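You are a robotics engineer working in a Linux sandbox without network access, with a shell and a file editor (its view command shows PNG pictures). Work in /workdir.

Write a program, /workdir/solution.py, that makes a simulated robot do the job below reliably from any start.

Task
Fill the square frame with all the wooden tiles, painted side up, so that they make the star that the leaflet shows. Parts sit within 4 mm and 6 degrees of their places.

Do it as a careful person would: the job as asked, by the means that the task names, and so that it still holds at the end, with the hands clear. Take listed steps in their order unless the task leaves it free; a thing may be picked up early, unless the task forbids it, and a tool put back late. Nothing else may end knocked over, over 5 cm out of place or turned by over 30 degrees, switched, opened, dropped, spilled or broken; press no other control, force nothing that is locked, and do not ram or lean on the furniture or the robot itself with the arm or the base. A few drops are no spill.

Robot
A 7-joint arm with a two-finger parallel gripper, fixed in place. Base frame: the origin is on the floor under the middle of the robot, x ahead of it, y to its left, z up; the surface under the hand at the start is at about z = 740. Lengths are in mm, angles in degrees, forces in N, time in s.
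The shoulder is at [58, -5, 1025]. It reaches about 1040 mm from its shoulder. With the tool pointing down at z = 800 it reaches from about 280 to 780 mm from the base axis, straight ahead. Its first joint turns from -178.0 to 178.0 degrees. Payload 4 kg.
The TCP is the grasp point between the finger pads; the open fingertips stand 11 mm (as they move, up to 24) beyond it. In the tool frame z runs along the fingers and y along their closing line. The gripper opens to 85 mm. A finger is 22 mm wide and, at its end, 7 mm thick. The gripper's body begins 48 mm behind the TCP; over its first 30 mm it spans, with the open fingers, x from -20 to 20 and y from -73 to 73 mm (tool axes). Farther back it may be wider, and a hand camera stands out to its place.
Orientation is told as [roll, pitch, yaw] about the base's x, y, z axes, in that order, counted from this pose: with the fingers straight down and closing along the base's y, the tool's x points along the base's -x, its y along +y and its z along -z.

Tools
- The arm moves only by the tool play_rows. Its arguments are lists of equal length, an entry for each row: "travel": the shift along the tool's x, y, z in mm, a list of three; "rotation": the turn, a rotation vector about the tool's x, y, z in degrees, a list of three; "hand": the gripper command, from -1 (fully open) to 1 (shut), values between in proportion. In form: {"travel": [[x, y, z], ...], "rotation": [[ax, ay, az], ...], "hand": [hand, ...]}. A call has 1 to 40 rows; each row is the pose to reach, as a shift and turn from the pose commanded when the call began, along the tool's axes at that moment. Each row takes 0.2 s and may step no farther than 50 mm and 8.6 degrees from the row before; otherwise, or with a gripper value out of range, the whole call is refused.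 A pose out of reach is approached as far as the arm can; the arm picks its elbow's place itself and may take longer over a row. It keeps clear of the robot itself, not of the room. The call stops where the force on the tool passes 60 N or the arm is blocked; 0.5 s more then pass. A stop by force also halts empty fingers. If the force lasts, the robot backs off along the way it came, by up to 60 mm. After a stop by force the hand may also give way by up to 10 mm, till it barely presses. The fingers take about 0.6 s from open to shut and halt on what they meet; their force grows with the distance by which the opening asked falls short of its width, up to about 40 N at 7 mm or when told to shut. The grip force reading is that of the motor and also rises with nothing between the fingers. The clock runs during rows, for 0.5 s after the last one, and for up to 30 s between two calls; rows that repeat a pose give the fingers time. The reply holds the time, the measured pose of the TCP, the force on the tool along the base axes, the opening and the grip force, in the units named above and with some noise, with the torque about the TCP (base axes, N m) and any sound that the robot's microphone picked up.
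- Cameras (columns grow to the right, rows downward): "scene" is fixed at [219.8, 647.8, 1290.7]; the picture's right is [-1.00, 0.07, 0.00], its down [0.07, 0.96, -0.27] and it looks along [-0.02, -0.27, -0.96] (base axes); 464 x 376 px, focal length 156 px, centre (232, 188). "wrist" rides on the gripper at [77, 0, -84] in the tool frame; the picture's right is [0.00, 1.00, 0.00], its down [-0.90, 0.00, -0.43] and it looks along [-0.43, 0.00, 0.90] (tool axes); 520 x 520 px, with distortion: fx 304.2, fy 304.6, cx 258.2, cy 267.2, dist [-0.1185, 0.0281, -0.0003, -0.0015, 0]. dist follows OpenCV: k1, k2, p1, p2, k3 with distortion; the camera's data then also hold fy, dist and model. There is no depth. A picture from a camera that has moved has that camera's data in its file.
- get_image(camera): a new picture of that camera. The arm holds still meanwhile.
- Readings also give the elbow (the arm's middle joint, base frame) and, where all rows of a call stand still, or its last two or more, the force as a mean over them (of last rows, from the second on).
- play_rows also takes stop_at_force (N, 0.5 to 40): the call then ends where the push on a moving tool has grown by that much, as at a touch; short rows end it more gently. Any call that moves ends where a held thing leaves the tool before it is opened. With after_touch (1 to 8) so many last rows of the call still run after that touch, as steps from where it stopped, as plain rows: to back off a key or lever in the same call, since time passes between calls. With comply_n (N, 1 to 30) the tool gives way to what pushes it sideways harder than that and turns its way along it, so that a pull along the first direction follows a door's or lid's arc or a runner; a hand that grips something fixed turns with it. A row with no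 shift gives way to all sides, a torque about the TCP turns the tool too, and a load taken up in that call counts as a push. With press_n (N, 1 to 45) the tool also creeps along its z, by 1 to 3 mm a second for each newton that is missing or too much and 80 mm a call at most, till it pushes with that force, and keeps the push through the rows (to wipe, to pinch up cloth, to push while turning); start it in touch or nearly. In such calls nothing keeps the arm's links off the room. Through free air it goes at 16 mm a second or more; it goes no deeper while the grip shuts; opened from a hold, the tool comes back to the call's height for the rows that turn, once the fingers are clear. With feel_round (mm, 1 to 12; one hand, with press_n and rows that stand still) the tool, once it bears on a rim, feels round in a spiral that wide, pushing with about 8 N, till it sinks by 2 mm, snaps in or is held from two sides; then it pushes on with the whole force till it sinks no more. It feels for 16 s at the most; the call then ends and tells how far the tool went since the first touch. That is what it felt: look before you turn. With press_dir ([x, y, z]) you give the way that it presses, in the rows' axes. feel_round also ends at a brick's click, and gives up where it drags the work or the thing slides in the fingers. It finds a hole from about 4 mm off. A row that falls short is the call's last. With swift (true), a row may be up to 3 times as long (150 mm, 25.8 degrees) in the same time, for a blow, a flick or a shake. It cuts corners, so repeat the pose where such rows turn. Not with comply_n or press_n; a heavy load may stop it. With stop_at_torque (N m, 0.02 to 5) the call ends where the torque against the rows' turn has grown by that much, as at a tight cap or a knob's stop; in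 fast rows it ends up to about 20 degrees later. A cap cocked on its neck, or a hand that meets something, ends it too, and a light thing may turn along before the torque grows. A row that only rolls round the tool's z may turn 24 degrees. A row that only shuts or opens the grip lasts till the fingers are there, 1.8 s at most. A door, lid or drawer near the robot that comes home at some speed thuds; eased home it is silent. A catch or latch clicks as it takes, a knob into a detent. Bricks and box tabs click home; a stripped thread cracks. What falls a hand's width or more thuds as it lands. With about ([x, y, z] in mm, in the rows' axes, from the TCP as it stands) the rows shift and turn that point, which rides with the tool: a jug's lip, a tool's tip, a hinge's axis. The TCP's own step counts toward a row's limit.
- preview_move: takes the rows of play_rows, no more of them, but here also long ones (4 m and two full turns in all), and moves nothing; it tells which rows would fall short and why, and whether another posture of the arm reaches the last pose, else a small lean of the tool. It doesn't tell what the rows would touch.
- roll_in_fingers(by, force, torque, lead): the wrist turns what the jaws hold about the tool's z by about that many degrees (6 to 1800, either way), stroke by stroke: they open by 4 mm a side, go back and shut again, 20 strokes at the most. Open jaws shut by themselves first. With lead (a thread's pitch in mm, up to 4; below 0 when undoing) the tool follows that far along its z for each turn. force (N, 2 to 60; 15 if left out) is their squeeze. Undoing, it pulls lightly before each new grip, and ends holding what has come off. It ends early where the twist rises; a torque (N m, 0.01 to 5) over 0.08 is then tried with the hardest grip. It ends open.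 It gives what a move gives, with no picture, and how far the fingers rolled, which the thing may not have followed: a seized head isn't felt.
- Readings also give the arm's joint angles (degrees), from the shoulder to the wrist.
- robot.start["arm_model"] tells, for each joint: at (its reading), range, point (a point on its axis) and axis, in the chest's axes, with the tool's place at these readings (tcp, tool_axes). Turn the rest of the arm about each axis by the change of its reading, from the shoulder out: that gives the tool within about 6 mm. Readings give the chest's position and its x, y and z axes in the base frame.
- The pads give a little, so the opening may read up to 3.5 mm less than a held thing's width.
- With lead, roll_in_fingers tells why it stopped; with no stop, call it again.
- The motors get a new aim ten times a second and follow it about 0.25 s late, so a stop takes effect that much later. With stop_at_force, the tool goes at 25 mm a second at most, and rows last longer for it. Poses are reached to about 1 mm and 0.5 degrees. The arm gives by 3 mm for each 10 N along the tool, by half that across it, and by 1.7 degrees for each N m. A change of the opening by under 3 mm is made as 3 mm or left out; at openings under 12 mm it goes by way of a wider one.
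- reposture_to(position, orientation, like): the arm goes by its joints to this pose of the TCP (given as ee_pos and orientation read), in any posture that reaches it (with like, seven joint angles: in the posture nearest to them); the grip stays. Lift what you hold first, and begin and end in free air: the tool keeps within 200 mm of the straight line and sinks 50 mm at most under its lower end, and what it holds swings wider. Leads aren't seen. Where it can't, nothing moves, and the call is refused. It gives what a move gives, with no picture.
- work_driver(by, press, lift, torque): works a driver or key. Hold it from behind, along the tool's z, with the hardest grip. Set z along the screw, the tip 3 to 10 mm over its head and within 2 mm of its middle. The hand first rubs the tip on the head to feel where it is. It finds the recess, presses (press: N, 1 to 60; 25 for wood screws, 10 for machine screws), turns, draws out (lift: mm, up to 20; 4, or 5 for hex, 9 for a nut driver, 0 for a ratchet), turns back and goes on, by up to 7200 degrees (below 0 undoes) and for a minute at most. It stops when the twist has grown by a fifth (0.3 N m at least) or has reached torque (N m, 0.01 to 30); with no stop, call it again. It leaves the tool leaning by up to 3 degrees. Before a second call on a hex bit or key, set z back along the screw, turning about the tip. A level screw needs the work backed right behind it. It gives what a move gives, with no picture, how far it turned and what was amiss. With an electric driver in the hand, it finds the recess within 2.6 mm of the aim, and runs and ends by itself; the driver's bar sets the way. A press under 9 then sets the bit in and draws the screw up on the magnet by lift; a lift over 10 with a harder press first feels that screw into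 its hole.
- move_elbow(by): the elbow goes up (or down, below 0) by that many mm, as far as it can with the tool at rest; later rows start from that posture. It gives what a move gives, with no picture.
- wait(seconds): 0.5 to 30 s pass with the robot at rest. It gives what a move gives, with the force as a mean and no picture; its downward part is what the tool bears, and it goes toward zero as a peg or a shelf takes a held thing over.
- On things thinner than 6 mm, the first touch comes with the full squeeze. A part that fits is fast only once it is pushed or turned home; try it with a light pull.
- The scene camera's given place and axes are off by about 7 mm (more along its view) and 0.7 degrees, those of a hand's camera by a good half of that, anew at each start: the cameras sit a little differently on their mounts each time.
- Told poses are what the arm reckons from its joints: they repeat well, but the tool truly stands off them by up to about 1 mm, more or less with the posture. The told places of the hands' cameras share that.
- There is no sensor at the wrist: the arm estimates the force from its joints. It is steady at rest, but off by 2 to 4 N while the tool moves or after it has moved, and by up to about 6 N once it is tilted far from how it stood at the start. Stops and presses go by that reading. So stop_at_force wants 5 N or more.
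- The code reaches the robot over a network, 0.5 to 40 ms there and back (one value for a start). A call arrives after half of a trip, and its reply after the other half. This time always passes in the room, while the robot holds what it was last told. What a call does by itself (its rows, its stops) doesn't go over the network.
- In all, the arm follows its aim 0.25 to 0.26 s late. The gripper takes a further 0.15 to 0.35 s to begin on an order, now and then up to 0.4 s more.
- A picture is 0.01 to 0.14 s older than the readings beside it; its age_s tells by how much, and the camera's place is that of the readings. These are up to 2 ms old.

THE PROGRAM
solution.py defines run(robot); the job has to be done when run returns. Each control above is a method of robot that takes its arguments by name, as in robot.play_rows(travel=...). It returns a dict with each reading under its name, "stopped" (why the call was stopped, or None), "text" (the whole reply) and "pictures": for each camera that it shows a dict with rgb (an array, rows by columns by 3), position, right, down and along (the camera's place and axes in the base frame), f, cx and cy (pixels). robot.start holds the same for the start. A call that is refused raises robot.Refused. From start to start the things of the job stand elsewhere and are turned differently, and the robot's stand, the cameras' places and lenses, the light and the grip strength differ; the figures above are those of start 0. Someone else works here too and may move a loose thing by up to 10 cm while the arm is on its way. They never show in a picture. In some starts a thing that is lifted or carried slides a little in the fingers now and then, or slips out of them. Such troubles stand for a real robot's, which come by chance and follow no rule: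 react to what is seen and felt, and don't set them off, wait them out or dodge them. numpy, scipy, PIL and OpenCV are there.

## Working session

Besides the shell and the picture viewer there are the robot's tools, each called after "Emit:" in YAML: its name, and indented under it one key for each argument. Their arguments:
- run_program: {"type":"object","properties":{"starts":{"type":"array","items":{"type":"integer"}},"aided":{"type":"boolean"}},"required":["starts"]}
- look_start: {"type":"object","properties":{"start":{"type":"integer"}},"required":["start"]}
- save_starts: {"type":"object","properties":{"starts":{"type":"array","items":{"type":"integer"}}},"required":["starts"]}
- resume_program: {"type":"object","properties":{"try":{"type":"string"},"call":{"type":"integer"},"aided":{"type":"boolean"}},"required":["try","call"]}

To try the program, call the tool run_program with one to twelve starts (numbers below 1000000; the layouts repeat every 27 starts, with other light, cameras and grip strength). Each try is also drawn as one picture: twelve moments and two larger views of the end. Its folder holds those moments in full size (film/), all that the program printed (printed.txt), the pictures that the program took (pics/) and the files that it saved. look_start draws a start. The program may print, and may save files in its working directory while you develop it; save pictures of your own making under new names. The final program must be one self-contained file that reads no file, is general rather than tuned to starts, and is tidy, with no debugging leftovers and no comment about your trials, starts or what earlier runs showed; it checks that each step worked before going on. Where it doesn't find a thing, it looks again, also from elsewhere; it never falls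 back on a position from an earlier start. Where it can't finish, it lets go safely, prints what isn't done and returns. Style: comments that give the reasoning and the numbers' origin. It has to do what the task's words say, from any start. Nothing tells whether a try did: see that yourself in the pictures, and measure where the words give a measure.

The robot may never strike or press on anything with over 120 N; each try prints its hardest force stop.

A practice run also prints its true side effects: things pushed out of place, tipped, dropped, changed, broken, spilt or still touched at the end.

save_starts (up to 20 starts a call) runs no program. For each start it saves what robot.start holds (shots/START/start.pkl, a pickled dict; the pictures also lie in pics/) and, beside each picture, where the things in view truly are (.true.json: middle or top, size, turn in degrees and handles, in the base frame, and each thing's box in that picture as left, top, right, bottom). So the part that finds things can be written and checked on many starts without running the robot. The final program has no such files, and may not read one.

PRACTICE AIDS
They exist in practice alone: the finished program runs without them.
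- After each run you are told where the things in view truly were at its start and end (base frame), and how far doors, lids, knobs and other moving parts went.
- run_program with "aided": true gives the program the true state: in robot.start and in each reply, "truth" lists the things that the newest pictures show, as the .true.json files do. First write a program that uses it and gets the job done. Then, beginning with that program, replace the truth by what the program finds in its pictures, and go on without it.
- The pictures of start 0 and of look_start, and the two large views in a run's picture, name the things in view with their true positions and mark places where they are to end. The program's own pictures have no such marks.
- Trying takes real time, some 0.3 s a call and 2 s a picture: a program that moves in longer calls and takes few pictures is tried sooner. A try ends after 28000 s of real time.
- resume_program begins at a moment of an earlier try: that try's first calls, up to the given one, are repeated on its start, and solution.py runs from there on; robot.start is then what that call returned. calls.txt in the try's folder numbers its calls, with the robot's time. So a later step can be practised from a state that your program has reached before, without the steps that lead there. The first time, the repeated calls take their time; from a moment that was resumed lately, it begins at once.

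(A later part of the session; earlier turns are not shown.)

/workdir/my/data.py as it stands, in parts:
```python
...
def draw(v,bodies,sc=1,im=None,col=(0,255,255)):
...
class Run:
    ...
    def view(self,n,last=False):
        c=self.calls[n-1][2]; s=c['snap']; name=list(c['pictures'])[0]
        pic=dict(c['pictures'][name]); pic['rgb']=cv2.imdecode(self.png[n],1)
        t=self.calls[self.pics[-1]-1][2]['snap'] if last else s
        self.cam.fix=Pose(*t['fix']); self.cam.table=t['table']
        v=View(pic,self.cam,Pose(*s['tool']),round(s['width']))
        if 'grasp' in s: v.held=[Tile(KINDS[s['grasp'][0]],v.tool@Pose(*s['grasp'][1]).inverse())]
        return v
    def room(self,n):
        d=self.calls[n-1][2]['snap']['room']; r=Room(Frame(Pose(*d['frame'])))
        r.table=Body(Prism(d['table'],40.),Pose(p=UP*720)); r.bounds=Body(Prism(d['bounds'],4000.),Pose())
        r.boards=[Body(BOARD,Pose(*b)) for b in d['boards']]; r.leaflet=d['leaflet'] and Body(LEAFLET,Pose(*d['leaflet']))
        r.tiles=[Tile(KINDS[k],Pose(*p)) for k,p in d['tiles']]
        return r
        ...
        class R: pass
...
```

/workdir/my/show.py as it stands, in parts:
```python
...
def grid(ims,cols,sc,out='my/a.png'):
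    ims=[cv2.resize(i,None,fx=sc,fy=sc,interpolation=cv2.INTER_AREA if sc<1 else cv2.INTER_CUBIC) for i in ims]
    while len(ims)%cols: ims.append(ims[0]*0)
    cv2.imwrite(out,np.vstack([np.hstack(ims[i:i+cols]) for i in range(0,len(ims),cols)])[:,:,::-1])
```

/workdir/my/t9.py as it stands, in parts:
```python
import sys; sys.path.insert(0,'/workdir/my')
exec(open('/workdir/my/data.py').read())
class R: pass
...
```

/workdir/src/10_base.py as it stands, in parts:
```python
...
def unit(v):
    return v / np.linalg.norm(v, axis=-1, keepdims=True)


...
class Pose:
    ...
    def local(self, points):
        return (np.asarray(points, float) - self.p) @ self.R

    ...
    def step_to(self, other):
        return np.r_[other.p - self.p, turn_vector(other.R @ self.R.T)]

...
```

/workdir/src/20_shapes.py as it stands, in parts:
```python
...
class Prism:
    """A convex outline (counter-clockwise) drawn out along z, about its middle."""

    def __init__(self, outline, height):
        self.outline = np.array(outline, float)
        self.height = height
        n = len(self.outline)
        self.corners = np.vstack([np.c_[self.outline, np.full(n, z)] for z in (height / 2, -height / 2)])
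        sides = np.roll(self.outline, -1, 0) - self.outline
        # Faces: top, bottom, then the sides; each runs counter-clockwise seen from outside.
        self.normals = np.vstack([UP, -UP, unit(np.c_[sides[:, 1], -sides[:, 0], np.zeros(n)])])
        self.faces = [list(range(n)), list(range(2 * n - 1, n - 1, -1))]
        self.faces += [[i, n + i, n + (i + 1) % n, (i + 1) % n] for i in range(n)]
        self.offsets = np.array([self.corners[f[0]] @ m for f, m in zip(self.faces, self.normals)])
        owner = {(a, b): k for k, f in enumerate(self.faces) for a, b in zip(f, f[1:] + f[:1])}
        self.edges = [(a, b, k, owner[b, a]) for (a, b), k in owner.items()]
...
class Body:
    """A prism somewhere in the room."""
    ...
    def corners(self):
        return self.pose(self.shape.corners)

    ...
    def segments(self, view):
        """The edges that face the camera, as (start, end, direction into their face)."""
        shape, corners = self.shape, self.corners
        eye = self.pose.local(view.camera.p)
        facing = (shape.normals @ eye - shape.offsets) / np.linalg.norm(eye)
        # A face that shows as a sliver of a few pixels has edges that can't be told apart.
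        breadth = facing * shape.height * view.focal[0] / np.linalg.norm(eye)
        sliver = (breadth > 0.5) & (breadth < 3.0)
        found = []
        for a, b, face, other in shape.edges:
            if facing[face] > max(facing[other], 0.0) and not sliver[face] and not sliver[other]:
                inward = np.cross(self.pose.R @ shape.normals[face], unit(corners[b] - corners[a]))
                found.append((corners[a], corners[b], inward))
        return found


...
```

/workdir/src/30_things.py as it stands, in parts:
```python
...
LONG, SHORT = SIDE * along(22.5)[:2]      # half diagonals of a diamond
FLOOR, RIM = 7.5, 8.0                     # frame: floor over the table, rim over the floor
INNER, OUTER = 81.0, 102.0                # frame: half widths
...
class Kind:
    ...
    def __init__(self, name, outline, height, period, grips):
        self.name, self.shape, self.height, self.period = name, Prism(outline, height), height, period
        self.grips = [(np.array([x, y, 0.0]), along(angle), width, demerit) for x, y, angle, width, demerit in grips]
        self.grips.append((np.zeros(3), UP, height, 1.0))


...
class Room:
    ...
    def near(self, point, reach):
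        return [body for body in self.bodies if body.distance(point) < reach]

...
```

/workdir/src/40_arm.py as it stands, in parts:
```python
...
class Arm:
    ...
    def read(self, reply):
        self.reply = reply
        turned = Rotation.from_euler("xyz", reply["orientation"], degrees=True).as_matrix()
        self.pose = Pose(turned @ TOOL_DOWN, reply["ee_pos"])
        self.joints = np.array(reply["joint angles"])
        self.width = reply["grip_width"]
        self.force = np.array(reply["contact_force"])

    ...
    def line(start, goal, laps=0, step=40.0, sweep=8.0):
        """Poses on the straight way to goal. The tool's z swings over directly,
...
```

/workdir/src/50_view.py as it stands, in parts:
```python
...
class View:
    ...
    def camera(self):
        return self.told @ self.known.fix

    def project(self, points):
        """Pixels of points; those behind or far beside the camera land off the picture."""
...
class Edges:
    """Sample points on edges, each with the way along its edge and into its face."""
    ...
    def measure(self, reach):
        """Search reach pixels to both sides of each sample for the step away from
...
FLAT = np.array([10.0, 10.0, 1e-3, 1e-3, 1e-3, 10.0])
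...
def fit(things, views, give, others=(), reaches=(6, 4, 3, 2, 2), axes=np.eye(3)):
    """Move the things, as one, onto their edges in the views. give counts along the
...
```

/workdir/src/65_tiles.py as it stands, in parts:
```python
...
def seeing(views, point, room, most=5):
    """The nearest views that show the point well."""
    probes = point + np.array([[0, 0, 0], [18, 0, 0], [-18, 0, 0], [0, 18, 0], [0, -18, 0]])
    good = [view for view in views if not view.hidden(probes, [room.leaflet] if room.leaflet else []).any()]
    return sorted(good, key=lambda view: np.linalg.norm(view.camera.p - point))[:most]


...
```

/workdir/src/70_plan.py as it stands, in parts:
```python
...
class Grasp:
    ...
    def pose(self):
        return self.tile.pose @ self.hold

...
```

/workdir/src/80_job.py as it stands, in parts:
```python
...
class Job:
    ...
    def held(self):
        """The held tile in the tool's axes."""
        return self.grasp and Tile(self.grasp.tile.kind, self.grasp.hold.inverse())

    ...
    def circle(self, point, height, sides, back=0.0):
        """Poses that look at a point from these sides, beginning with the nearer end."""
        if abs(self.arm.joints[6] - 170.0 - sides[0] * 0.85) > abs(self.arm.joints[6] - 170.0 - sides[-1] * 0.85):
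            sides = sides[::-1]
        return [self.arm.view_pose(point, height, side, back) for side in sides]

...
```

```bash
cd /workdir; grep -v "tile?\|  next" runs/009_start1/log.txt | cut -c1-170 | sed -n 9,150p
```

```text
[33 69] take green square [366.9 629.9 764. ] share 0.87 [ 0.2  0.3  0.   0.  -0.  -0.6]
[36 75] width 46.4 46.0 32.4
[40 80] held 0.64 0.58 [ 0.84 -0.36 -0.05 -0.   -0.    0.07] [-0.2  -0.13 -0.04  0.    3.62  0.04]
[40 80] frame share 0.50 [ 0.8  -0.54  0.02  0.   -0.    0.64]
[40 80] TROUBLE: the frame is not where it was
[42 83] held 0.45 0.56 [-1.33  0.19 -0.    0.    0.    0.06] [-1.48  0.21  0.69  0.    2.73  0.01]
[42 83] set down [459. 498. 779.] fall 0 cost 0.0 [ 0.05 -0.    1.  ]
[45 88]   touched False [-0.1  0.2  1. ]
[55 105] frame share 0.90 [-0.15 -0.1   0.3  -0.    0.   -0.01]
[61 115] frame share 0.88 [ 0.01  0.06  0.02 -0.    0.   -0.  ]
[63 119] take green square [457.7 498.3 755.8] share 0.71 [ 0.6  0.7  0.  -0.  -0.   0. ]
[66 125] width 46.4 46.0 32.9
[70 130] held 0.62 0.55 [ 0.24 -0.28 -0.04  0.   -0.    0.16] [-1.04 -0.11  0.33  0.01  2.86 -0.02]
[70 130] frame share 0.91 [ 0.72 -0.24 -0.26 -0.   -0.    0.12]
[72 134] lay green square least 2.0 lift 0.4 err [-0.04 -0.02 -0.31  0.14  0.    0.23] [-0.04  1.18  0.69  0.21 -0.07  0.13] True high 1.1 [-0.5  2.   3.9]
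[76 138] frame share 0.96 [ 0.05 -0.18  0.23 -0.    0.   -0.08]
[76 138]   laid green share 0.78 [ 0.47  0.17 -0.    0.   -0.   -0.48]
[78 142] take green square [607.3 379.4 765.1] share 0.84 [ 0.5 -1.   1.1 -1.5 -1.6 -0.5]
[81 148] width 46.4 46.0 33.1
[85 153] held 0.43 0.55 [-0.21  0.57  0.   -0.    0.    0.18] [-0.1   0.41 -0.06  0.08  2.14  0.18]
[85 153] frame share 0.78 [-0.75 -0.45  0.02 -0.    0.   -0.03]
[87 158] lay green square least 2.0 lift 0.4 err [ 0.24 -0.14 -0.17  0.03  0.06  0.02] [-1.06  0.46  2.33 -0.04 -0.01  0.02] False high 2.7 [0.4 0.  1.7]
[90 162] held 0.57 0.57 [-0.46  0.11 -0.01 -0.   -0.    0.05] [-0.83  0.26  0.69  0.05 -1.5   0.21]
[90 162] frame share 0.66 [ 0.11 -0.06  0.05 -0.    0.    0.  ]
[92 167] lay green square least 2.0 lift 0.4 err [ 0.03  0.46 -0.49  0.02  0.06 -0.03] [-1.57  0.56  2.31 -0.12  0.06 -0.03] True high 2.7 [-1.9 -0.9  4.4]
[95 170] held 0.60 0.55 [ 0.51 -0.11  0.02 -0.    0.    0.02] [-0.27  0.06  1.34  0.02 -1.79  0.17]
[95 170] frame share 0.73 [ 0.18 -0.12 -0.07 -0.    0.    0.04]
[97 175] lay green square least 2.0 lift 0.4 err [-0.02 -0.36 -0.06 -0.19  0.13 -0.09] [-1.52  0.14  2.14 -0.19  0.13 -0.09] True high 2.5 [-3.1 -2.   4.5]
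[100 178] held 0.58 0.55 [-0.41 -0.24  0.01  0.    0.    0.05] [-1.08 -0.04  1.15  0.02 -1.72  0.08]
[100 178] frame share 0.81 [ 0.04  0.33 -0.02 -0.    0.   -0.02]
[102 184] lay green square least 2.0 lift 0.4 err [ 0.12  0.19 -0.33 -0.19  0.13 -0.12] [-1.08  0.69  2.07 -0.19  0.13 -0.12] True high 2.5 [-2.8 -1.   4.4]
[103 186] TROUBLE: the green square does not go in
[105 188] held 0.57 0.57 [ 0.01  0.11  0.02 -0.    0.   -0.04] [-0.13  0.07  0.21  0.03  0.07  0.03]
[105 188] set down [443. 512. 779.] fall 0 cost 0.0 [ 0.04 -0.    1.  ]
[108 193]   touched False [ 0.3 -0.1  2.3]
[118 208] frame share 0.89 [-0.59  0.02 -0.04  0.   -0.   -0.21]
[124 218] frame share 0.92 [ 0.16 -0.06 -0.06  0.    0.   -0.01]
[126 222] take green square [442.6 513.  756.4] share 0.95 [ 0.9  0.5  0.7  1.6 -1.2 -0.1]
[129 228] width 46.4 46.0 33.2
[133 232] held 0.60 0.60 [-1.47  0.01  0.02 -0.    0.    0.21] [-0.66 -0.03 -1.27  0.01  3.47  0.09]
[133 232] frame share 0.82 [ 1.18 -0.22 -0.31  0.    0.   -0.3 ]
[135 238] lay green square least 2.0 lift 0.4 err [-0.19 -0.38  0.39  0.   -0.    0.19] [ 0.71 -0.28  1.09  0.14 -0.28  0.09] True high 1.5 [2.6 0.1 2.9]
[139 242] frame share 0.90 [-0.55  0.05  0.05 -0.    0.    0.02]
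[139 242]   laid green share 0.90 [ 0.85  0.45  1.23  1.44 -1.15  0.23]
[139 242] TROUBLE: a green square does not lie as it should
[145 254] frame share 0.96 [-0.33 -0.21  0.15  0.   -0.    0.2 ]
[147 259] take green square [630.9 155.7 764.7] share 0.93 [ 1.2 -0.1  0.7  1.1 -1.3 -0.5]
[150 266] width 46.4 46.0 32.7
[154 272] held 0.77 0.53 [-0.46 -0.35  0.02  0.    0.   -0.02] [-1.13 -0.22  1.03  0.    0.77  0.08]
[154 272] frame share 0.61 [-0.37  0.7   0.2  -0.   -0.   -0.24]
[156 277] lay green square least 2.0 lift 0.4 err [ 0.02  0.15 -0.75  0.21  0.07 -0.15] [ 0.52 -0.85  1.45  0.21  0.07 -0.15] True high 1.8 [-1.3 -2.3  5. ]
[160 282] frame share 0.78 [ 0.3   0.25 -0.01 -0.    0.    0.47]
[160 282]   laid green share 0.87 [ 1.01 -0.92 -0.    0.   -0.   -0.85]
[166 296] fetch: cost -0.1, of it release 0.1, fall 0 46.0 [ 0.03 -0.03 -1.  ] [-0.5  -0.    0.87]
[168 300] take green square [ 48.4 686.4 758.6] share 0.94 [ 0.4  0.3  0.1 -0.7 -0.2 -0.6]
[171 305] width 46.4 46.0 32.7
[174 308] held 0.77 0.93 [ 0.7   0.01  0.02 -0.    0.    0.51] [ 1.24  0.22 -0.39 -0.02  2.54  0.68]
[174 308] set down [496. 491. 773.] fall 0 cost 0.1 [-0.46 -0.01  0.89]
[177 316]   touched False [-0.1  0.2  2.1]
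[187 331] frame share 0.87 [-0.25 -0.22 -0.06  0.    0.   -0.16]
[190 338] take green square [489.  497.1 755.7] share 0.79 [-0.4  0.9  0.  -0.  -0.   0.1]
[193 344] width 46.4 46.0 32.6
[197 349] held 0.70 0.60 [-0.01  0.   -0.06  0.   -0.    0.16] [ 0.29 -0.03 -2.22  0.03  6.21  0.06]
[197 349] frame share 0.92 [ 0.51  0.34 -0.18  0.   -0.    0.1 ]
[199 354] lay green square least 2.0 lift 0.4 err [-0.08  0.42 -0.66  0.14  0.14  0.07] [-0.78  0.42 -0.06  0.14  0.14  0.07] True high 0.3 [-1.2 -0.6  0.2]
[203 359] frame share 0.91 [-0.76  0.61  0.39 -0.    0.    0.05]
[203 359]   laid green share 0.79 [ 0.06  0.42 -0.    0.   -0.   -0.15]
[205 362] take white triangle [230.7 524.7 764. ] share 0.92 [-0.1 -0.3  0.  -0.  -0.  -0.2]
[208 368] width 32.4 32.526911934581186 32.8
[212 374] held 0.73 0.82 [-1.05  0.51  0.   -0.   -0.    0.04] [-1.46  0.41  0.82  0.04 -2.45  0.07]
[212 374] frame share 0.51 [ 0.02 -0.27 -0.08  0.   -0.   -0.22]
[212 374] TROUBLE: the frame is not where it was
[214 376] held 0.81 0.71 [ 0.31 -0.15  0.   -0.    0.   -0.07] [ 0.02 -0.19  0.22 -0.    2.12  0.04]
[214 376] set down [597. 381. 790.] fall 0 cost 0.0 [-0.04 -0.    1.  ]
[217 381]   touched False [0.  0.2 0.7]
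[235 409] take white triangle [600.  386.6 764. ] share 0.94 [-0.3  0.9  0.  -0.  -0.  -0.1]
[238 416] width 32.8 32.526911934581186 33.0
[242 421] held 0.66 0.74 [-1.28  0.71  0.01 -0.   -0.   -0.2 ] [-1.95  0.49  1.13  0.04 -3.84  0.38]
[242 421] frame share 0.48 [ 0.2  -0.12 -0.45  0.    0.   -0.17]
[242 421] TROUBLE: the frame is not where it was
[244 423] held 0.73 0.65 [ 0.34 -0.14  0.01 -0.    0.   -0.06] [ 0.05 -0.09  0.45 -0.08  3.07 -0.34]
[244 423] set down [598. 381. 790.] fall 0 cost 0.0 [-0.07 -0.    1.  ]
[247 429]   touched False [-0.2  0.3  0.7]
[265 457] take white triangle [599.4 386.1 764. ] share 0.94 [-0.4  0.6  0.  -0.  -0.  -0.1]
[268 463] width 32.4 32.526911934581186 33.0
[272 468] held 0.65 0.84 [-0.92  0.59  0.01 -0.    0.   -0.03] [-1.53  0.45  1.23  0.04 -3.26  0.36]
[272 468] frame share 0.49 [ 0.21 -0.09 -0.45  0.   -0.   -0.1 ]
[272 468] TROUBLE: the frame is not where it was
[274 470] held 0.79 0.68 [-0.17  0.08  0.   -0.    0.    0.1 ] [-0.47  0.05  0.28  0.01  3.35 -0.19]
[274 470] set down [597. 381. 790.] fall 0 cost 0.0 [-0.06 -0.    1.  ]
[277 476]   touched False [0.1 0.3 0.3]
[295 504] take green square [538.2 498.1 755.9] share 0.76 [-0.9  0.5  0.  -0.  -0.  -0.2]
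[298 510] width 46.4 46.0 32.4
[302 515] held 0.40 0.59 [-2.08  0.13 -0.    0.    0.   -0.  ] [-0.22  0.18 -2.67  0.01  5.94  0.09]
[302 515] frame share 0.93 [ 0.81 -0.3  -0.39  0.   -0.   -0.05]
[304 520] lay green square least 2.0 lift 2.8 err [0.44 0.2  0.18 0.09 0.1  0.13] [-1.26  1.    1.48  0.09  0.25  0.22] True high 4.3 [-2.7 -0.5  3.3]
[308 526] frame share 0.94 [-0.38 -0.02  0.11  0.    0.   -0.15]
[308 526]   laid green share 0.80 [-0.52  0.59 -0.   -0.   -0.    0.41]
[310 528] take white triangle [599.7 385.8 764. ] share 0.94 [-0.6  0.8  0.  -0.  -0.  -0.1]
[313 534] width 32.4 32.526911934581186 32.7
[317 540] held 0.70 0.82 [-1.01  0.6   0.01 -0.   -0.    0.05] [-1.65  0.47  1.17  0.   -2.62  0.31]
[317 540] frame share 0.58 [-0.35  0.08  0.23 -0.   -0.    0.  ]
[319 547] lay white triangle least 2.1 lift 0.4 err [-0.11  0.71  0.81  0.05  0.06 -0.14] [-0.11  0.61  0.51  0.05  0.06 -0.14] True high 0.9 [-1.3  0.   1.1]
[323 552] frame share 0.87 [ 0.1  -0.54  0.03  0.   -0.    0.15]
[323 552]   laid white share 0.89 [-1.95  2.16 -0.   -0.   -0.   -0.21]
[325 554] take white triangle [504.3 548.4 755.9] share 0.94 [ 0.   0.1  0.  -0.  -0.   0.3]
[328 560] width 32.8 32.526911934581186 32.2
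[332 564] held 0.63 0.84 [-0.38  0.55  0.02 -0.    0.   -0.19] [-1.25  0.37  1.58  0.05 -3.03  0.24]
[332 564] frame share 0.74 [-0.04  0.17  0.17  0.   -0.    0.01]
[334 570] lay white triangle least 2.1 lift 0.4 err [ 0.26  0.01 -0.18  0.01  0.09 -0.33] [-0.44 -0.19 -0.38  0.01  0.09 -0.33] True high 0.0 [0.2 0.6 0.1]
[338 575] frame share 0.86 [-0.04 -0.17 -0.16 -0.    0.    0.05]
[338 575]   laid white share 0.87 [-0.37  0.4  -0.   -0.   -0.   -0.26]
[340 578] take white triangle [622.1 264.2 764. ] share 0.94 [ 0.2  0.3  0.  -0.  -0.  -0.3]
[343 584] width 32.4 32.526911934581186 32.6
[347 590] held 0.75 0.80 [-1.75  0.09  0.01 -0.   -0.    0.1 ] [-1.58  0.12  0.16 -0.01 -2.85 -0.07]
[347 590] frame share 0.42 [ 1.79 -0.47  0.01 -0.    0.    0.02]
[347 590] TROUBLE: the frame is not where it was
[349 592] held 0.73 0.80 [-0.17  0.09  0.01 -0.    0.   -0.15] [-0.46 -0.    0.74  0.02 -3.28  0.16]
[349 592] set down [598. 390. 789.] fall 0 cost 0.0 [0. 0. 1.]
[352 597]   touched False [-0.1  0.4  0.2]
[370 630] take white triangle [601.3 386.5 764. ] share 0.94 [ 0.7  0.5  0.  -0.   0.  -0. ]
[373 637] width 32.8 32.526911934581186 32.7
[377 641] held 0.70 0.79 [-0.97 -0.08  0.01 -0.   -0.    0.27] [-0.62  0.   -0.11  0.01 -2.69  0.11]
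[377 641] frame share 0.78 [ 1.08  0.33 -0.14  0.   -0.   -0.46]
[379 647] lay white triangle least 2.1 lift 0.4 err [ 0.44 -0.44  0.1  -0.13  0.    0.11] [-0.17  0.2   0.8  -0.13  0.15 -0.19] True high 1.2 [-1.   0.8  3.4]
[383 652] frame share 0.90 [ 0.03 -0.18  0.19 -0.    0.    0.35]
[383 652]   laid white share 0.87 [-0.2   0.17 -0.   -0.   -0.   -0.49]
[383 652] TROUBLE: a green square does not lie as it should
[389 664] frame share 0.73 [-0.68 -0.16 -0.66 -0.    0.   -0.07]
[391 668] take white triangle [204.2 639.1 764. ] share 0.92 [-0.   0.6  0.   0.   0.  -0.3]
[394 674] width 32.8 32.526911934581186 32.9
[399 684] held 0.71 0.38 [-2.08  1.11  0.02 -0.    0.   -0.11] [-8.06  0.04 -5.    0.02 -1.07  0.14]
[399 684] frame share 0.59 [ 0.71 -1.29  0.21 -0.    0.   -0.07]
[401 690] lay white triangle least 2.0 lift 0.4 err [ 0.16 -0.14 -0.3  -0.21  0.07  0.22] [-0.34  0.16  0.3  -0.21  0.07  0.22] True high 0.7 [0.2 0.2 0.3]
[405 694] frame share 0.80 [0.16 0.41 0.05 0.   0.   0.01]
[405 694]   laid white share 0.91 [ 0.62  0.1  -0.    0.   -0.   -0.25]
[411 706] fetch: cost 3.3, of it release 1.1, fall 37 16.0 [ 0.19  0.15 -0.97] [ 0.  -0.8  0.6]
[413 711] take white triangle [793.8 210.  754.4] share 0.90 [-0.5 -0.9  1.1  0.6 -0.6  0.1]
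[416 718] width 16.0 16.0 32.6
[419 720] held 0.83 0.83 [ 0.21 -0.1  -0.02 -0.    0.    0.  ] [ 0.48 -0.08 -0.52 -0.    0.19 -0.05]
[419 720] set down [707.  50. 777.] fall 37 cost 1.1 [ 0.  -0.8  0.6]
[422 728]   touched False [ 0.3 -0.4  0. ]
```

```bash
cd /workdir && cat > my/o.py <<'E'
# overlay: o.py RUN n n n  -> my/a.png (state before the picture was used)
exec(open('/workdir/my/data.py').read())
r=Run(sys.argv[1]); ims=[]
args=[a for a in sys.argv[2:] if a[0]!='-']
sc=1.3 if len(args)<=4 else 0.9
for n in map(int,args):
    v=r.view(n); room=r.room(n)
    im=cv2.resize(v.rgb,None,fx=sc,fy=sc,interpolation=cv2.INTER_CUBIC)
    if '-raw' not in sys.argv:
        draw(v,room.tiles,sc,im); draw(v,v.held,sc,im,(255,255,0))
        for a,b,_ in room.frame.segments(v):
            Q=np.linspace(a,b,30); Q=Q[v.camera.local(Q)[:,2]>20]
            cv2.polylines(im,[np.int32(((v.project(Q)+.5)*sc-.5)*16)],False,(0,0,255),1,cv2.LINE_AA,4)
    cv2.putText(im,str(n),(5,20),0,.6,(255,0,0),2); ims.append(im)
grid(ims,2 if len(args)<=4 else 3,1,'/workdir/my/a.png')
E
python3 my/o.py 009 40 85 212 347
```

```text
(no output)
```

View /workdir/my/a.png

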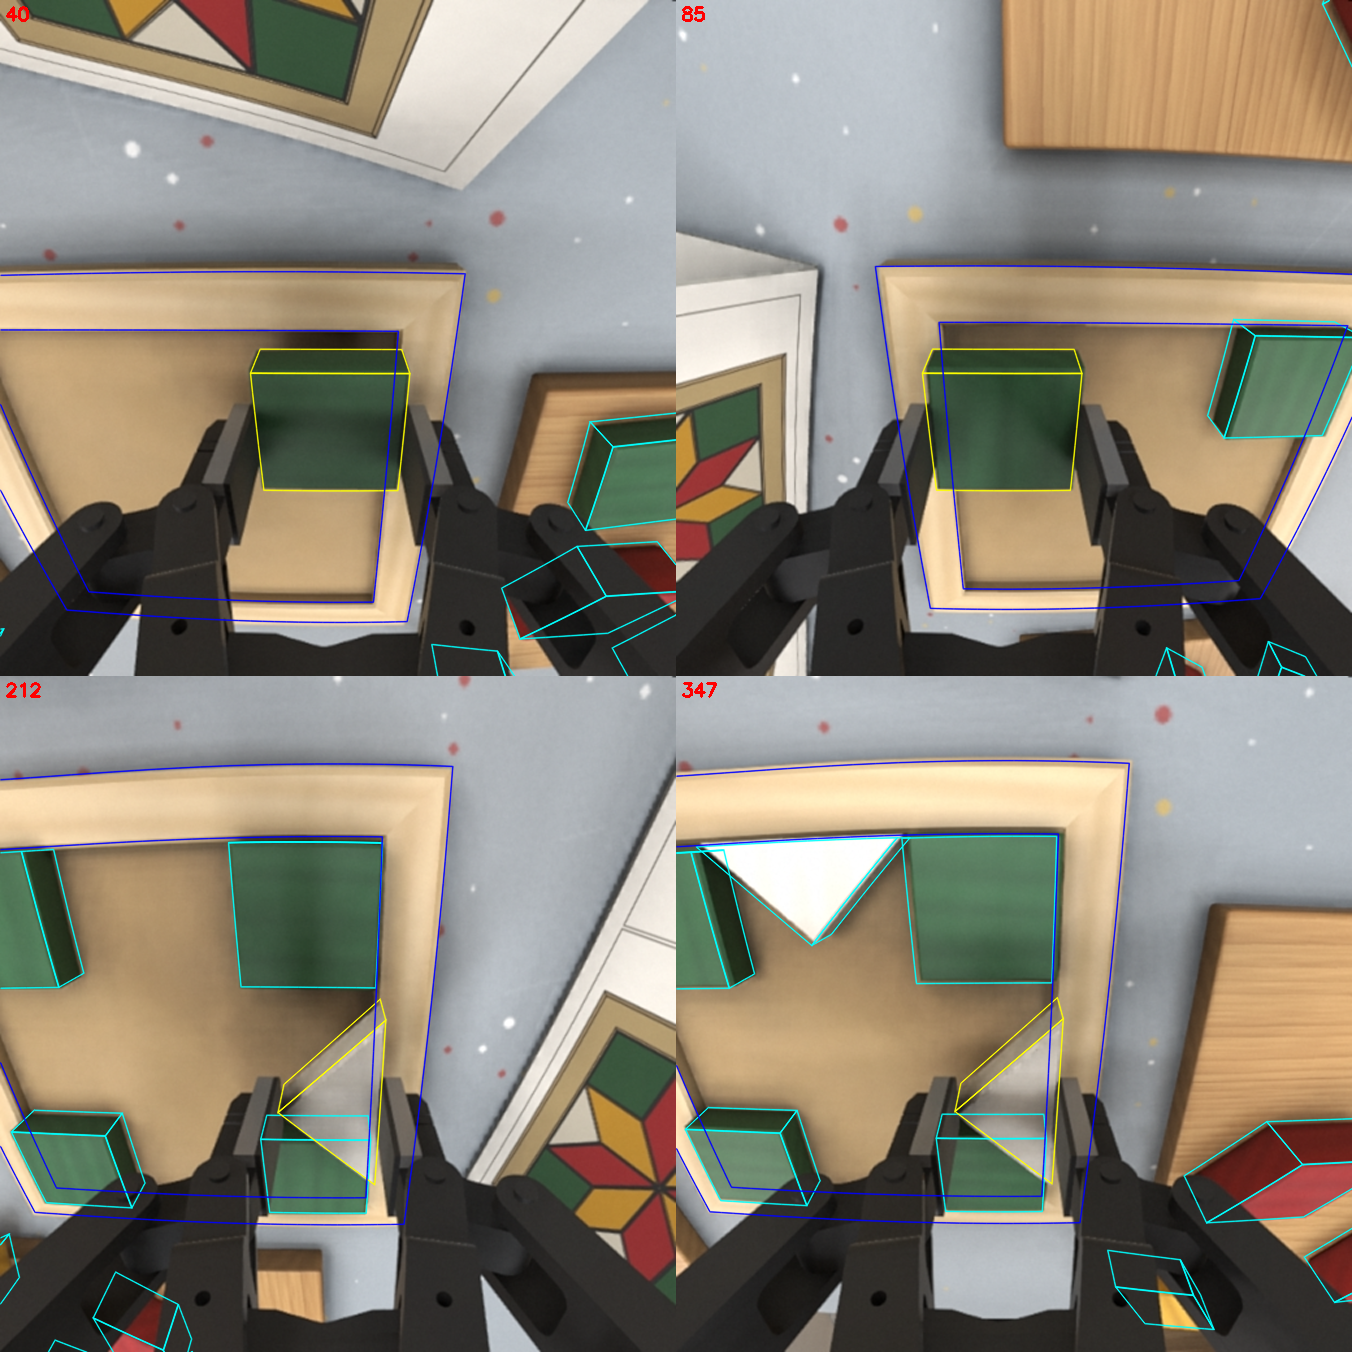

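```bash
cd /workdir && cat > my/z.py <<'E'
# zoom: z.py RUN n x y half ... (pixel coordinates), raw and overlay side by side
exec(open('/workdir/my/data.py').read())
r=Run(sys.argv[1]); ims=[]; A=list(map(int,sys.argv[2:]))
for n,x,y,h in zip(*[iter(A)]*4):
    v=r.view(n); room=r.room(n); sc=330//h if 330%h==0 else 330/h
    im=cv2.resize(v.rgb,None,fx=sc,fy=sc,interpolation=cv2.INTER_CUBIC); im=np.uint8(255*(im/255.)**.7); raw=im.copy()
    draw(v,room.tiles,sc,im); draw(v,v.held,sc,im,(255,255,0))
    for a,b,_ in room.frame.segments(v):
        Q=np.linspace(a,b,30); Q=Q[v.camera.local(Q)[:,2]>20]
        cv2.polylines(im,[np.int32(((v.project(Q)+.5)*sc-.5)*16)],False,(0,0,255),1,cv2.LINE_AA,4)
    for i in (raw,im): ims.append(cv2.getRectSubPix(i,(660,660),(x*sc,y*sc)))
grid(ims,2,1,'/workdir/my/a.png')
E
python3 my/z.py 009 40 270 290 110 347 270 260 110
```

```text
(no output)
```

View /workdir/my/a.png

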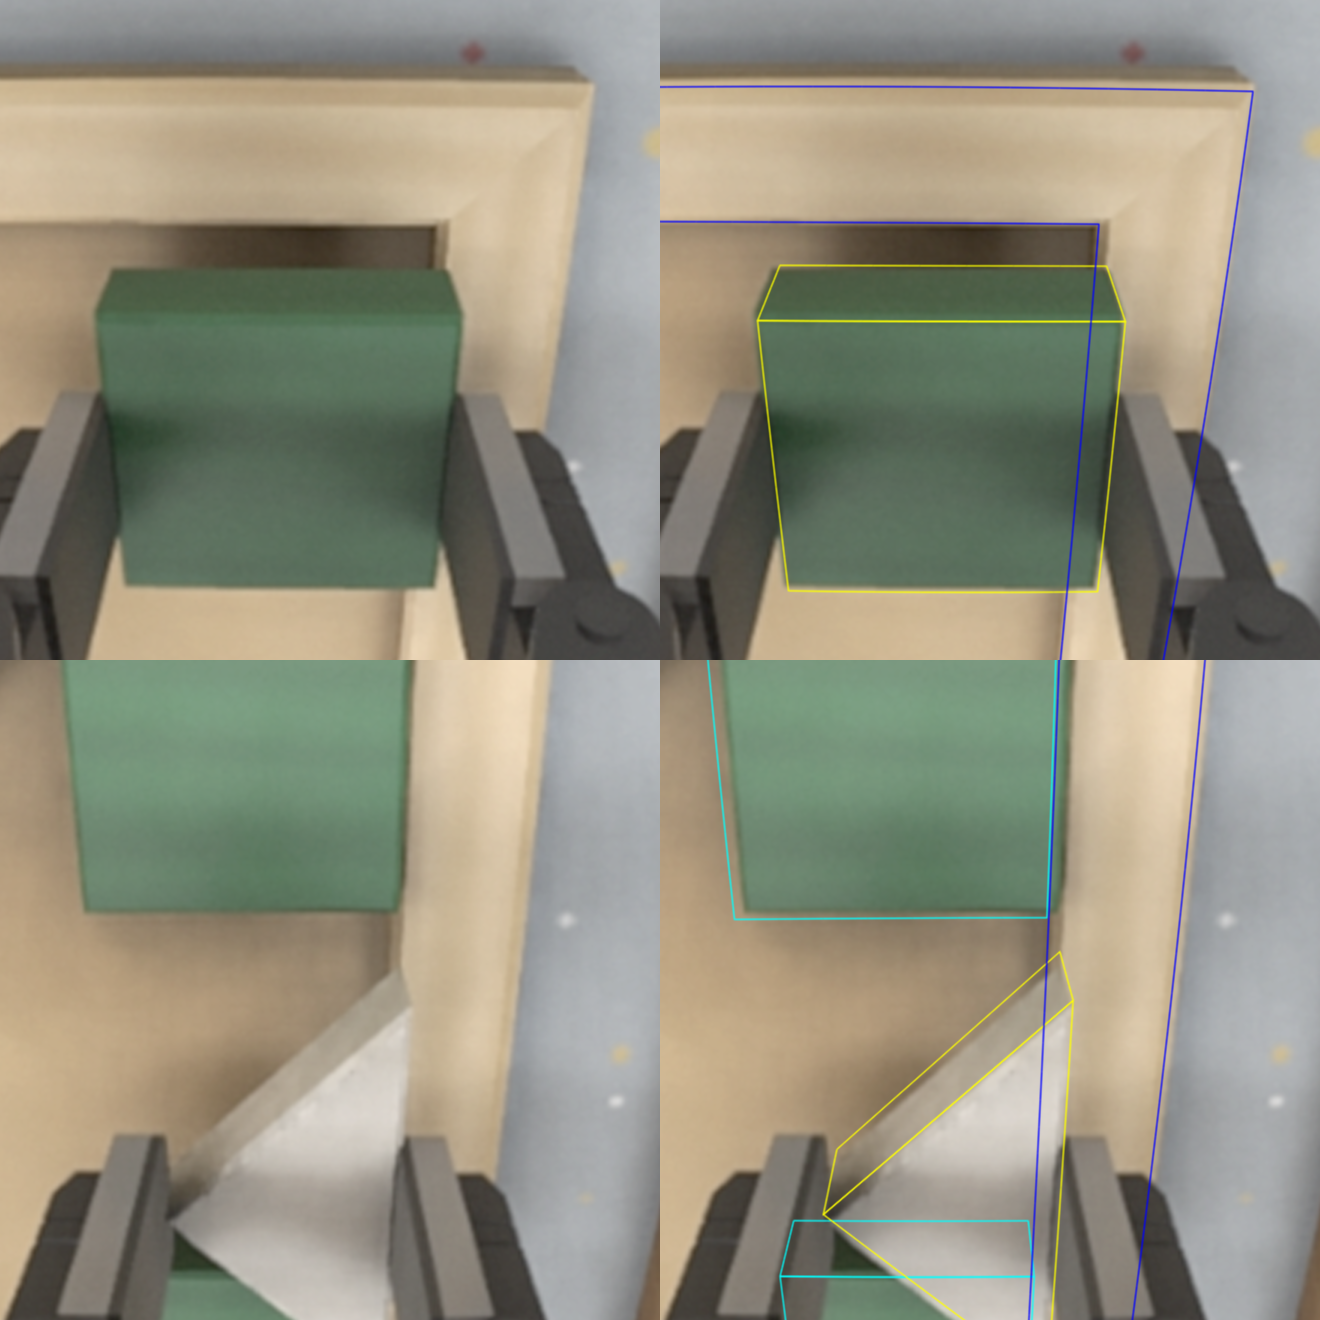

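```bash
cd /workdir && cat > my/res.py <<'E'
exec(open('/workdir/my/data.py').read())
r=Run(sys.argv[1]); note=lambda *a:None
import collections
D=collections.defaultdict(list)
for n in r.pics:
    s=r.calls[n-1][2].get('snap',{})
    if 'room' not in s: continue
    v=r.view(n); room=r.room(n)
    for t in room.tiles:
        d=np.linalg.norm(t.pose.p-v.camera.p)
        if d>200 or t.tilt>0.5 or not seeing([v],t.pose.p,room): continue
        oth=[b for b in room.near(t.pose.p,80) if b is not t]+v.held
        if t in room.framed: continue
        sh=fit([t],[v],FLAT,oth,(6,4,3,3))
        if sh<.4: continue
        shape=t.shape; C=t.corners; eye=t.pose.local(v.camera.p); facing=(shape.normals@eye-shape.offsets)/np.linalg.norm(eye)
        for a,b,f,o in shape.edges:
            if facing[f]>max(facing[o],0):
                inward=np.cross(t.pose.R@shape.normals[f],unit(C[b]-C[a]))
                e=Edges([(C[a],C[b],inward)],v,oth); off,w,sl=e.measure(3)
                if (w>.2).sum()<4: continue
                mm=np.median(off[w>.2])/np.linalg.norm(sl[w>.2],axis=1).mean()
                typ=('top' if 0 in (f,o) else 'bottom' if 1 in (f,o) else 'vert')+('-inner' if facing[o]>0 else '-sil')
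                ang=np.degrees(np.arctan2(facing[max(f,o)],facing[0]))
                D[t.kind.name[:5],typ,int(np.floor(ang/15))*15].append(mm)
for k in sorted(D):
    if len(D[k])>4: print(k,len(D[k]),'%.2f +- %.2f'%(np.median(D[k]),np.std(D[k])))
E
python3 my/res.py 009
```

```text
('green', 'top-sil', -15) 6 0.21 +- 0.02
('red d', 'top-inner', 0) 13 0.17 +- 0.35
('red d', 'top-inner', 15) 9 0.11 +- 0.31
('red d', 'top-sil', -45) 8 0.07 +- 0.04
('red d', 'top-sil', -30) 14 0.08 +- 0.06
('red d', 'top-sil', -15) 23 0.07 +- 0.03
('red d', 'vert-inner', 0) 6 0.66 +- 0.53
('red d', 'vert-sil', -45) 6 0.09 +- 0.07
('red d', 'vert-sil', -30) 6 0.06 +- 0.08
('red d', 'vert-sil', -15) 7 -0.01 +- 0.12
('red d', 'vert-sil', 0) 7 -0.05 +- 0.09
('white', 'top-inner', 0) 8 0.27 +- 0.08
('white', 'top-inner', 15) 12 0.10 +- 0.03
('white', 'top-sil', -30) 11 0.15 +- 0.06
('white', 'top-sil', -15) 24 0.03 +- 0.07
('white', 'vert-sil', -15) 11 -0.48 +- 0.28
('white', 'vert-sil', 0) 7 -0.11 +- 0.12
('white', 'vert-sil', 15) 15 0.10 +- 0.08
('yello', 'top-inner', 0) 6 0.15 +- 0.07
('yello', 'top-inner', 15) 6 0.08 +- 0.07
('yello', 'top-sil', -30) 10 0.12 +- 0.07
('yello', 'top-sil', -15) 19 0.15 +- 0.06
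('yello', 'vert-sil', 0) 7 -0.01 +- 0.02
```

```bash
cd /workdir && cat > my/res2.py <<'E'
exec(open('/workdir/my/data.py').read())
r=Run(sys.argv[1]); note=lambda *a:None
orig=Body.segments
def nobottom(self,view):
    return [s for s in orig(self,view) if max(self.pose.local(s[0])[2],self.pose.local(s[1])[2])>0]
Body.segments=nobottom
for n in r.pics:
    s=r.calls[n-1][2].get('snap',{})
    if 'grasp' not in s: continue
    v=r.view(n); room=r.room(n); t=v.held[0]; st=t.pose
    if n>1 and 'grasp' in r.calls[r.pics[r.pics.index(n)-1]-1][2]['snap']: continue
    sh=fit([t],[v],[3.0, 1, 0.1, 0.02, 0.02, 0.5],[],axes=v.tool.R)
    d=st.step_to(t.pose); out=[]
    shape=t.shape; C=t.corners; eye=t.pose.local(v.camera.p); facing=(shape.normals@eye-shape.offsets)/np.linalg.norm(eye)
    for a,b,f,o in shape.edges:
        if facing[f]>max(facing[o],0):
            inward=np.cross(t.pose.R@shape.normals[f],unit(C[b]-C[a]))
            e=Edges([(C[a],C[b],inward)],v,[]); off,w,sl=e.measure(4)
            if (w>.2).sum()<3: continue
            mm=np.median(off[w>.2])/np.linalg.norm(sl[w>.2],axis=1).mean()
            typ=('T' if 0 in (f,o) else 'B' if 1 in (f,o) else 'v')+('i' if facing[o]>0 else 's')
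            out.append('%s %.2f(%d/%d)'%(typ,mm,(w>.2).sum(),len(w)))
    print(n,t.kind.name[:3],'%.2f'%sh,d[:3]@v.tool.R,v.tool.local(t.pose.p),' '.join(out))
E
python3 my/res2.py 009
```

```text
40 gre 0.88 [ 0.9  -0.39 -0.05] [ 1.16 -0.39 23.15] Ts 0.04(6/6) Ts 0.09(13/13) Ts 0.05(5/5) Ti 0.16(11/18) vs 0.06(6/6) Bs -1.24(18/18) vs 0.09(6/6)
70 gre 0.83 [ 0.26 -0.29 -0.04] [ 0.55 -0.29 23.15] Ti 0.24(3/18) Ts -0.00(5/5) Ts 0.06(13/13) Ts 0.01(6/6) vs 0.10(6/6) Bs -1.22(18/18) vs 0.09(6/6)
85 gre 0.56 [ 0.48  0.71 -0.01] [ 0.61  0.71 23.13] Ts 0.01(12/12) Ts -0.07(4/4) Ts -0.36(6/6) vs 0.25(6/6) Bs -0.65(18/18) vs 0.02(6/6)
133 gre 0.63 [-0.84 -0.03 -0.02] [-0.25 -0.03 23.32] Ts -0.03(5/5) Ts -0.18(5/5) Ts 0.03(13/13) vs 0.29(6/6) Bs -0.63(18/18) vs 0.19(6/6)
154 gre 0.61 [ 0.16 -0.29 -0.  ] [ 0.68 -0.29 22.39] Ts -0.15(6/6) Ti -0.39(6/18) Ts -0.21(5/5) Ts 0.02(13/13) vs 0.09(6/6) Bs -0.78(18/18) vs 0.05(6/6)
174 gre 0.82 [0.7  0.07 0.02] [-0.73  0.07 19.79] Ts -0.07(11/11) Ts 0.53(5/5) Ts -0.04(18/18) Ts 0.10(5/5)
197 gre 0.92 [ 0.02  0.   -0.06] [-0.47  0.   23.26] Ts 0.12(6/6) Ts 0.10(13/13) Ts 0.05(5/5) Ti 0.08(11/18) vs 0.13(6/6) Bs -1.24(18/18) vs 0.16(6/6)
212 whi 0.76 [-0.26 -0.09 -0.02] [-0.27  5.33 24.78] Ts 0.03(16/17) Ts 0.08(8/8) Ti 0.04(18/18) vs 0.23(6/6) Bs -0.88(18/18)
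242 whi 0.77 [-0.41  0.08 -0.02] [-0.36  5.5  25.18] Ts 0.03(16/17) Ts 0.10(9/9) Ti -0.04(18/18) vs 0.17(6/6) Bs -0.97(18/18)
272 whi 0.81 [-0.03 -0.03 -0.02] [ 0.06  5.39 24.68] Ts 0.03(16/17) Ts 0.09(8/8) Ti 0.02(18/18) vs 0.09(6/6) Bs -0.93(18/18)
302 gre 0.47 [-1.1   0.07 -0.02] [-1.02  0.07 22.99] Ts -0.04(6/6) Ts 0.02(13/13) Ts 0.36(5/5) Ti 0.44(7/18) vs 0.55(6/6) Bs -0.88(18/18) vs 0.23(6/6)
317 whi 0.76 [-0.18  0.   -0.02] [-0.82  5.42 24.68] Ts 0.04(16/17) Ts 0.11(8/8) Ti 0.07(18/18) vs 0.20(6/6) Bs -0.89(18/18)
332 whi 0.79 [ 0.46 -0.06 -0.01] [ 0.42  5.36 24.21] Ts 0.03(16/17) Ts 0.06(9/9) Ti 0.00(18/18) vs 0.07(6/6) Bs -0.91(18/18)
347 whi 0.83 [-0.78 -0.55 -0.03] [-0.91  4.87 24.57] Ts 0.08(17/17) Ts 0.20(9/9) Ti 0.04(17/17) vs 0.13(6/6) Bs -1.01(18/18)
377 whi 0.78 [-0.12 -0.62 -0.03] [ 0.46  4.8  24.57] Ts 0.10(18/18) Ts 0.23(11/11) Ti 0.10(18/18) vs 0.32(6/6) Bs -0.86(18/18)
399 whi 0.86 [-1.03  0.49 -0.02] [-0.31  5.92 24.98] Ts 0.03(17/17) Ts 0.09(8/8) Ti 0.07(18/18) vs 0.01(6/6) Bs -1.04(18/18) vs 0.36(3/3)
419 whi 0.81 [ 0.15 -0.07 -0.02] [-5.94 -0.07 29.1 ] vs 0.17(6/6) Bs 0.05(9/9) vs 0.22(6/6) Ts 0.00(9/9)
441 whi 0.89 [ 0.04  0.29 -0.03] [ 0.32 -5.13 25.07] Ti 0.10(17/18) Ts 0.21(15/15) Ts 0.07(18/18) Bs -1.15(18/18) vs 0.17(6/6)
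479 whi 0.84 [ 0.09  0.33 -0.03] [-0.04 -5.09 25.07] Ti 0.07(18/18) Ts 0.31(15/15) Ts 0.06(18/18) Bs -1.10(18/18) vs 0.38(5/6)
500 yel 0.67 [ 0.38 -0.32 -0.01] [ 0.63 -0.32 27.08] Ts -0.02(11/11) Ts 0.03(17/17) Ti -0.94(10/18) vs 0.12(4/4) Bs -0.61(18/18) vs 0.06(8/8)
529 yel 0.82 [-0.06 -0.41 -0.01] [-0.06 -0.41 27.69] Ts 0.02(11/11) Ts 0.06(17/17) Ti 0.05(17/18) vs 0.01(4/4) Bs -0.91(18/18) vs -0.00(8/8)
551 yel 0.89 [-0.06  0.48 -0.02] [-1.2   0.48 29.58] Ti 0.18(17/18) Ts 0.03(11/11) Ts 0.15(15/16) vs 0.25(3/3) Bs -0.13(18/18) vs -0.08(8/8)
567 yel 0.81 [ 0.83  0.03 -0.03] [ 0.67  0.03 27.37] Ts 0.23(17/18) Ts 0.04(11/11) Ti 0.18(15/18) Ts 0.24(9/9) vs -0.02(8/8) Bs -0.90(18/18) vs 0.12(4/4)
```

```bash
cd /workdir && python3 - <<'E'
s=open('src/20_shapes.py').read()
s=s.replace('''    """A convex outline (counter-clockwise) drawn out along z, about its middle."""

    def __init__(self, outline, height):
        self.outline = np.array(outline, float)
        self.height = height
''','''    """A convex outline (counter-clockwise) drawn out along z, about its middle.
    A bevel round the bottom counts for its looks only, not for the room it takes."""

    def __init__(self, outline, height, bevel=0.0):
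        self.outline = np.array(outline, float)
        self.height, self.bevel = height, bevel
''')
s=s.replace('''                found.append((corners[a], corners[b], inward))
''','''                bevel = shape.bevel * (1 in (face, other))
                cut = bevel * self.pose.R @ shape.normals[face if facing[face] + facing[other] > 0 else other]
                found.append((corners[a] - cut, corners[b] - cut, inward))
''')
open('src/20_shapes.py','w').write(s)
s=open('src/30_things.py').read()
s=s.replace("name, Prism(outline, height), height, period","name, Prism(outline, height, BEVEL), height, period")
s=s.replace("FLOOR, RIM = 7.5","BEVEL = 2.4                               # round a tile's underside; it leads the tile into its slot\nFLOOR, RIM = 7.5")
open('src/30_things.py','w').write(s)
E
cat > my/res3.py <<'E'
exec(open('/workdir/my/data.py').read())
import collections
note=lambda *a:None
import matplotlib; matplotlib.use('agg'); import matplotlib.pyplot as plt
fig,ax=plt.subplots(2,1,figsize=(12,10))
for name in sys.argv[1:]:
  r=Run(name)
  for n in r.pics:
    s=r.calls[n-1][2].get('snap',{})
    if 'room' not in s: continue
    v=r.view(n); room=r.room(n); f=room.frame
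    if np.linalg.norm(v.tool.p-f.pose.p)>150 or 'grasp' in s: continue
    oth=room.tiles+v.held
    sh=fit([f]+room.framed,[v],FLAT+[0,0,.5,0,0,0],oth)
    if sh<.5: continue
    for k,seg in enumerate(f.segments(v)):
        e=Edges([seg],v,oth); off,w,sl=e.measure(4)
        g=w>.2
        if g.sum()<5: continue
        ray=v.camera.p-e.points[g].mean(0)
        ang=np.degrees(np.arctan2(-ray@seg[2],ray[2]))
        ax[k%2].plot(ang,np.median(off[g]/np.linalg.norm(sl[g],axis=1)),'.',c='b')
for a in ax: a.grid()
plt.savefig('/workdir/my/a.png')
E
python3 my/res3.py 009
```

```text
Traceback (most recent call last):
  File "/workdir/my/res3.py", line 4, in <module>
    import matplotlib; matplotlib.use('agg'); import matplotlib.pyplot as plt
    ^^^^^^^^^^^^^^^^^
ModuleNotFoundError: No module named 'matplotlib'
```

```bash
cd /workdir && python3 - <<'E'
s=open('my/res3.py').read()
s=s.replace("import matplotlib; matplotlib.use('agg'); import matplotlib.pyplot as plt\nfig,ax=plt.subplots(2,1,figsize=(12,10))","im=np.full((900,1200,3),255,np.uint8)\nfor k in (0,1):\n  for y in (-1,0,1): cv2.line(im,(0,225+450*k-130*y),(1200,225+450*k-130*y),(200,200,200) if y else (0,0,0))\nfor a in range(-60,61,15): cv2.line(im,(600+8*a,0),(600+8*a,900),(200,200,200)); cv2.putText(im,str(a),(600+8*a,450),0,.5,(0,0,0))")
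s=s.replace("ax[k%2].plot(ang,np.median(off[g]/np.linalg.norm(sl[g],axis=1)),'.',c='b')","cv2.circle(im,(int(600+8*ang),int(225+450*(k%2)-130*np.median(off[g]/np.linalg.norm(sl[g],axis=1)))),3,(255,0,0),-1)")
s=s.replace("for a in ax: a.grid()\nplt.savefig('/workdir/my/a.png')","cv2.imwrite('/workdir/my/a.png',im)")
open('my/res3.py','w').write(s)
E
python3 my/res3.py 009
```

```text
(no output)
```

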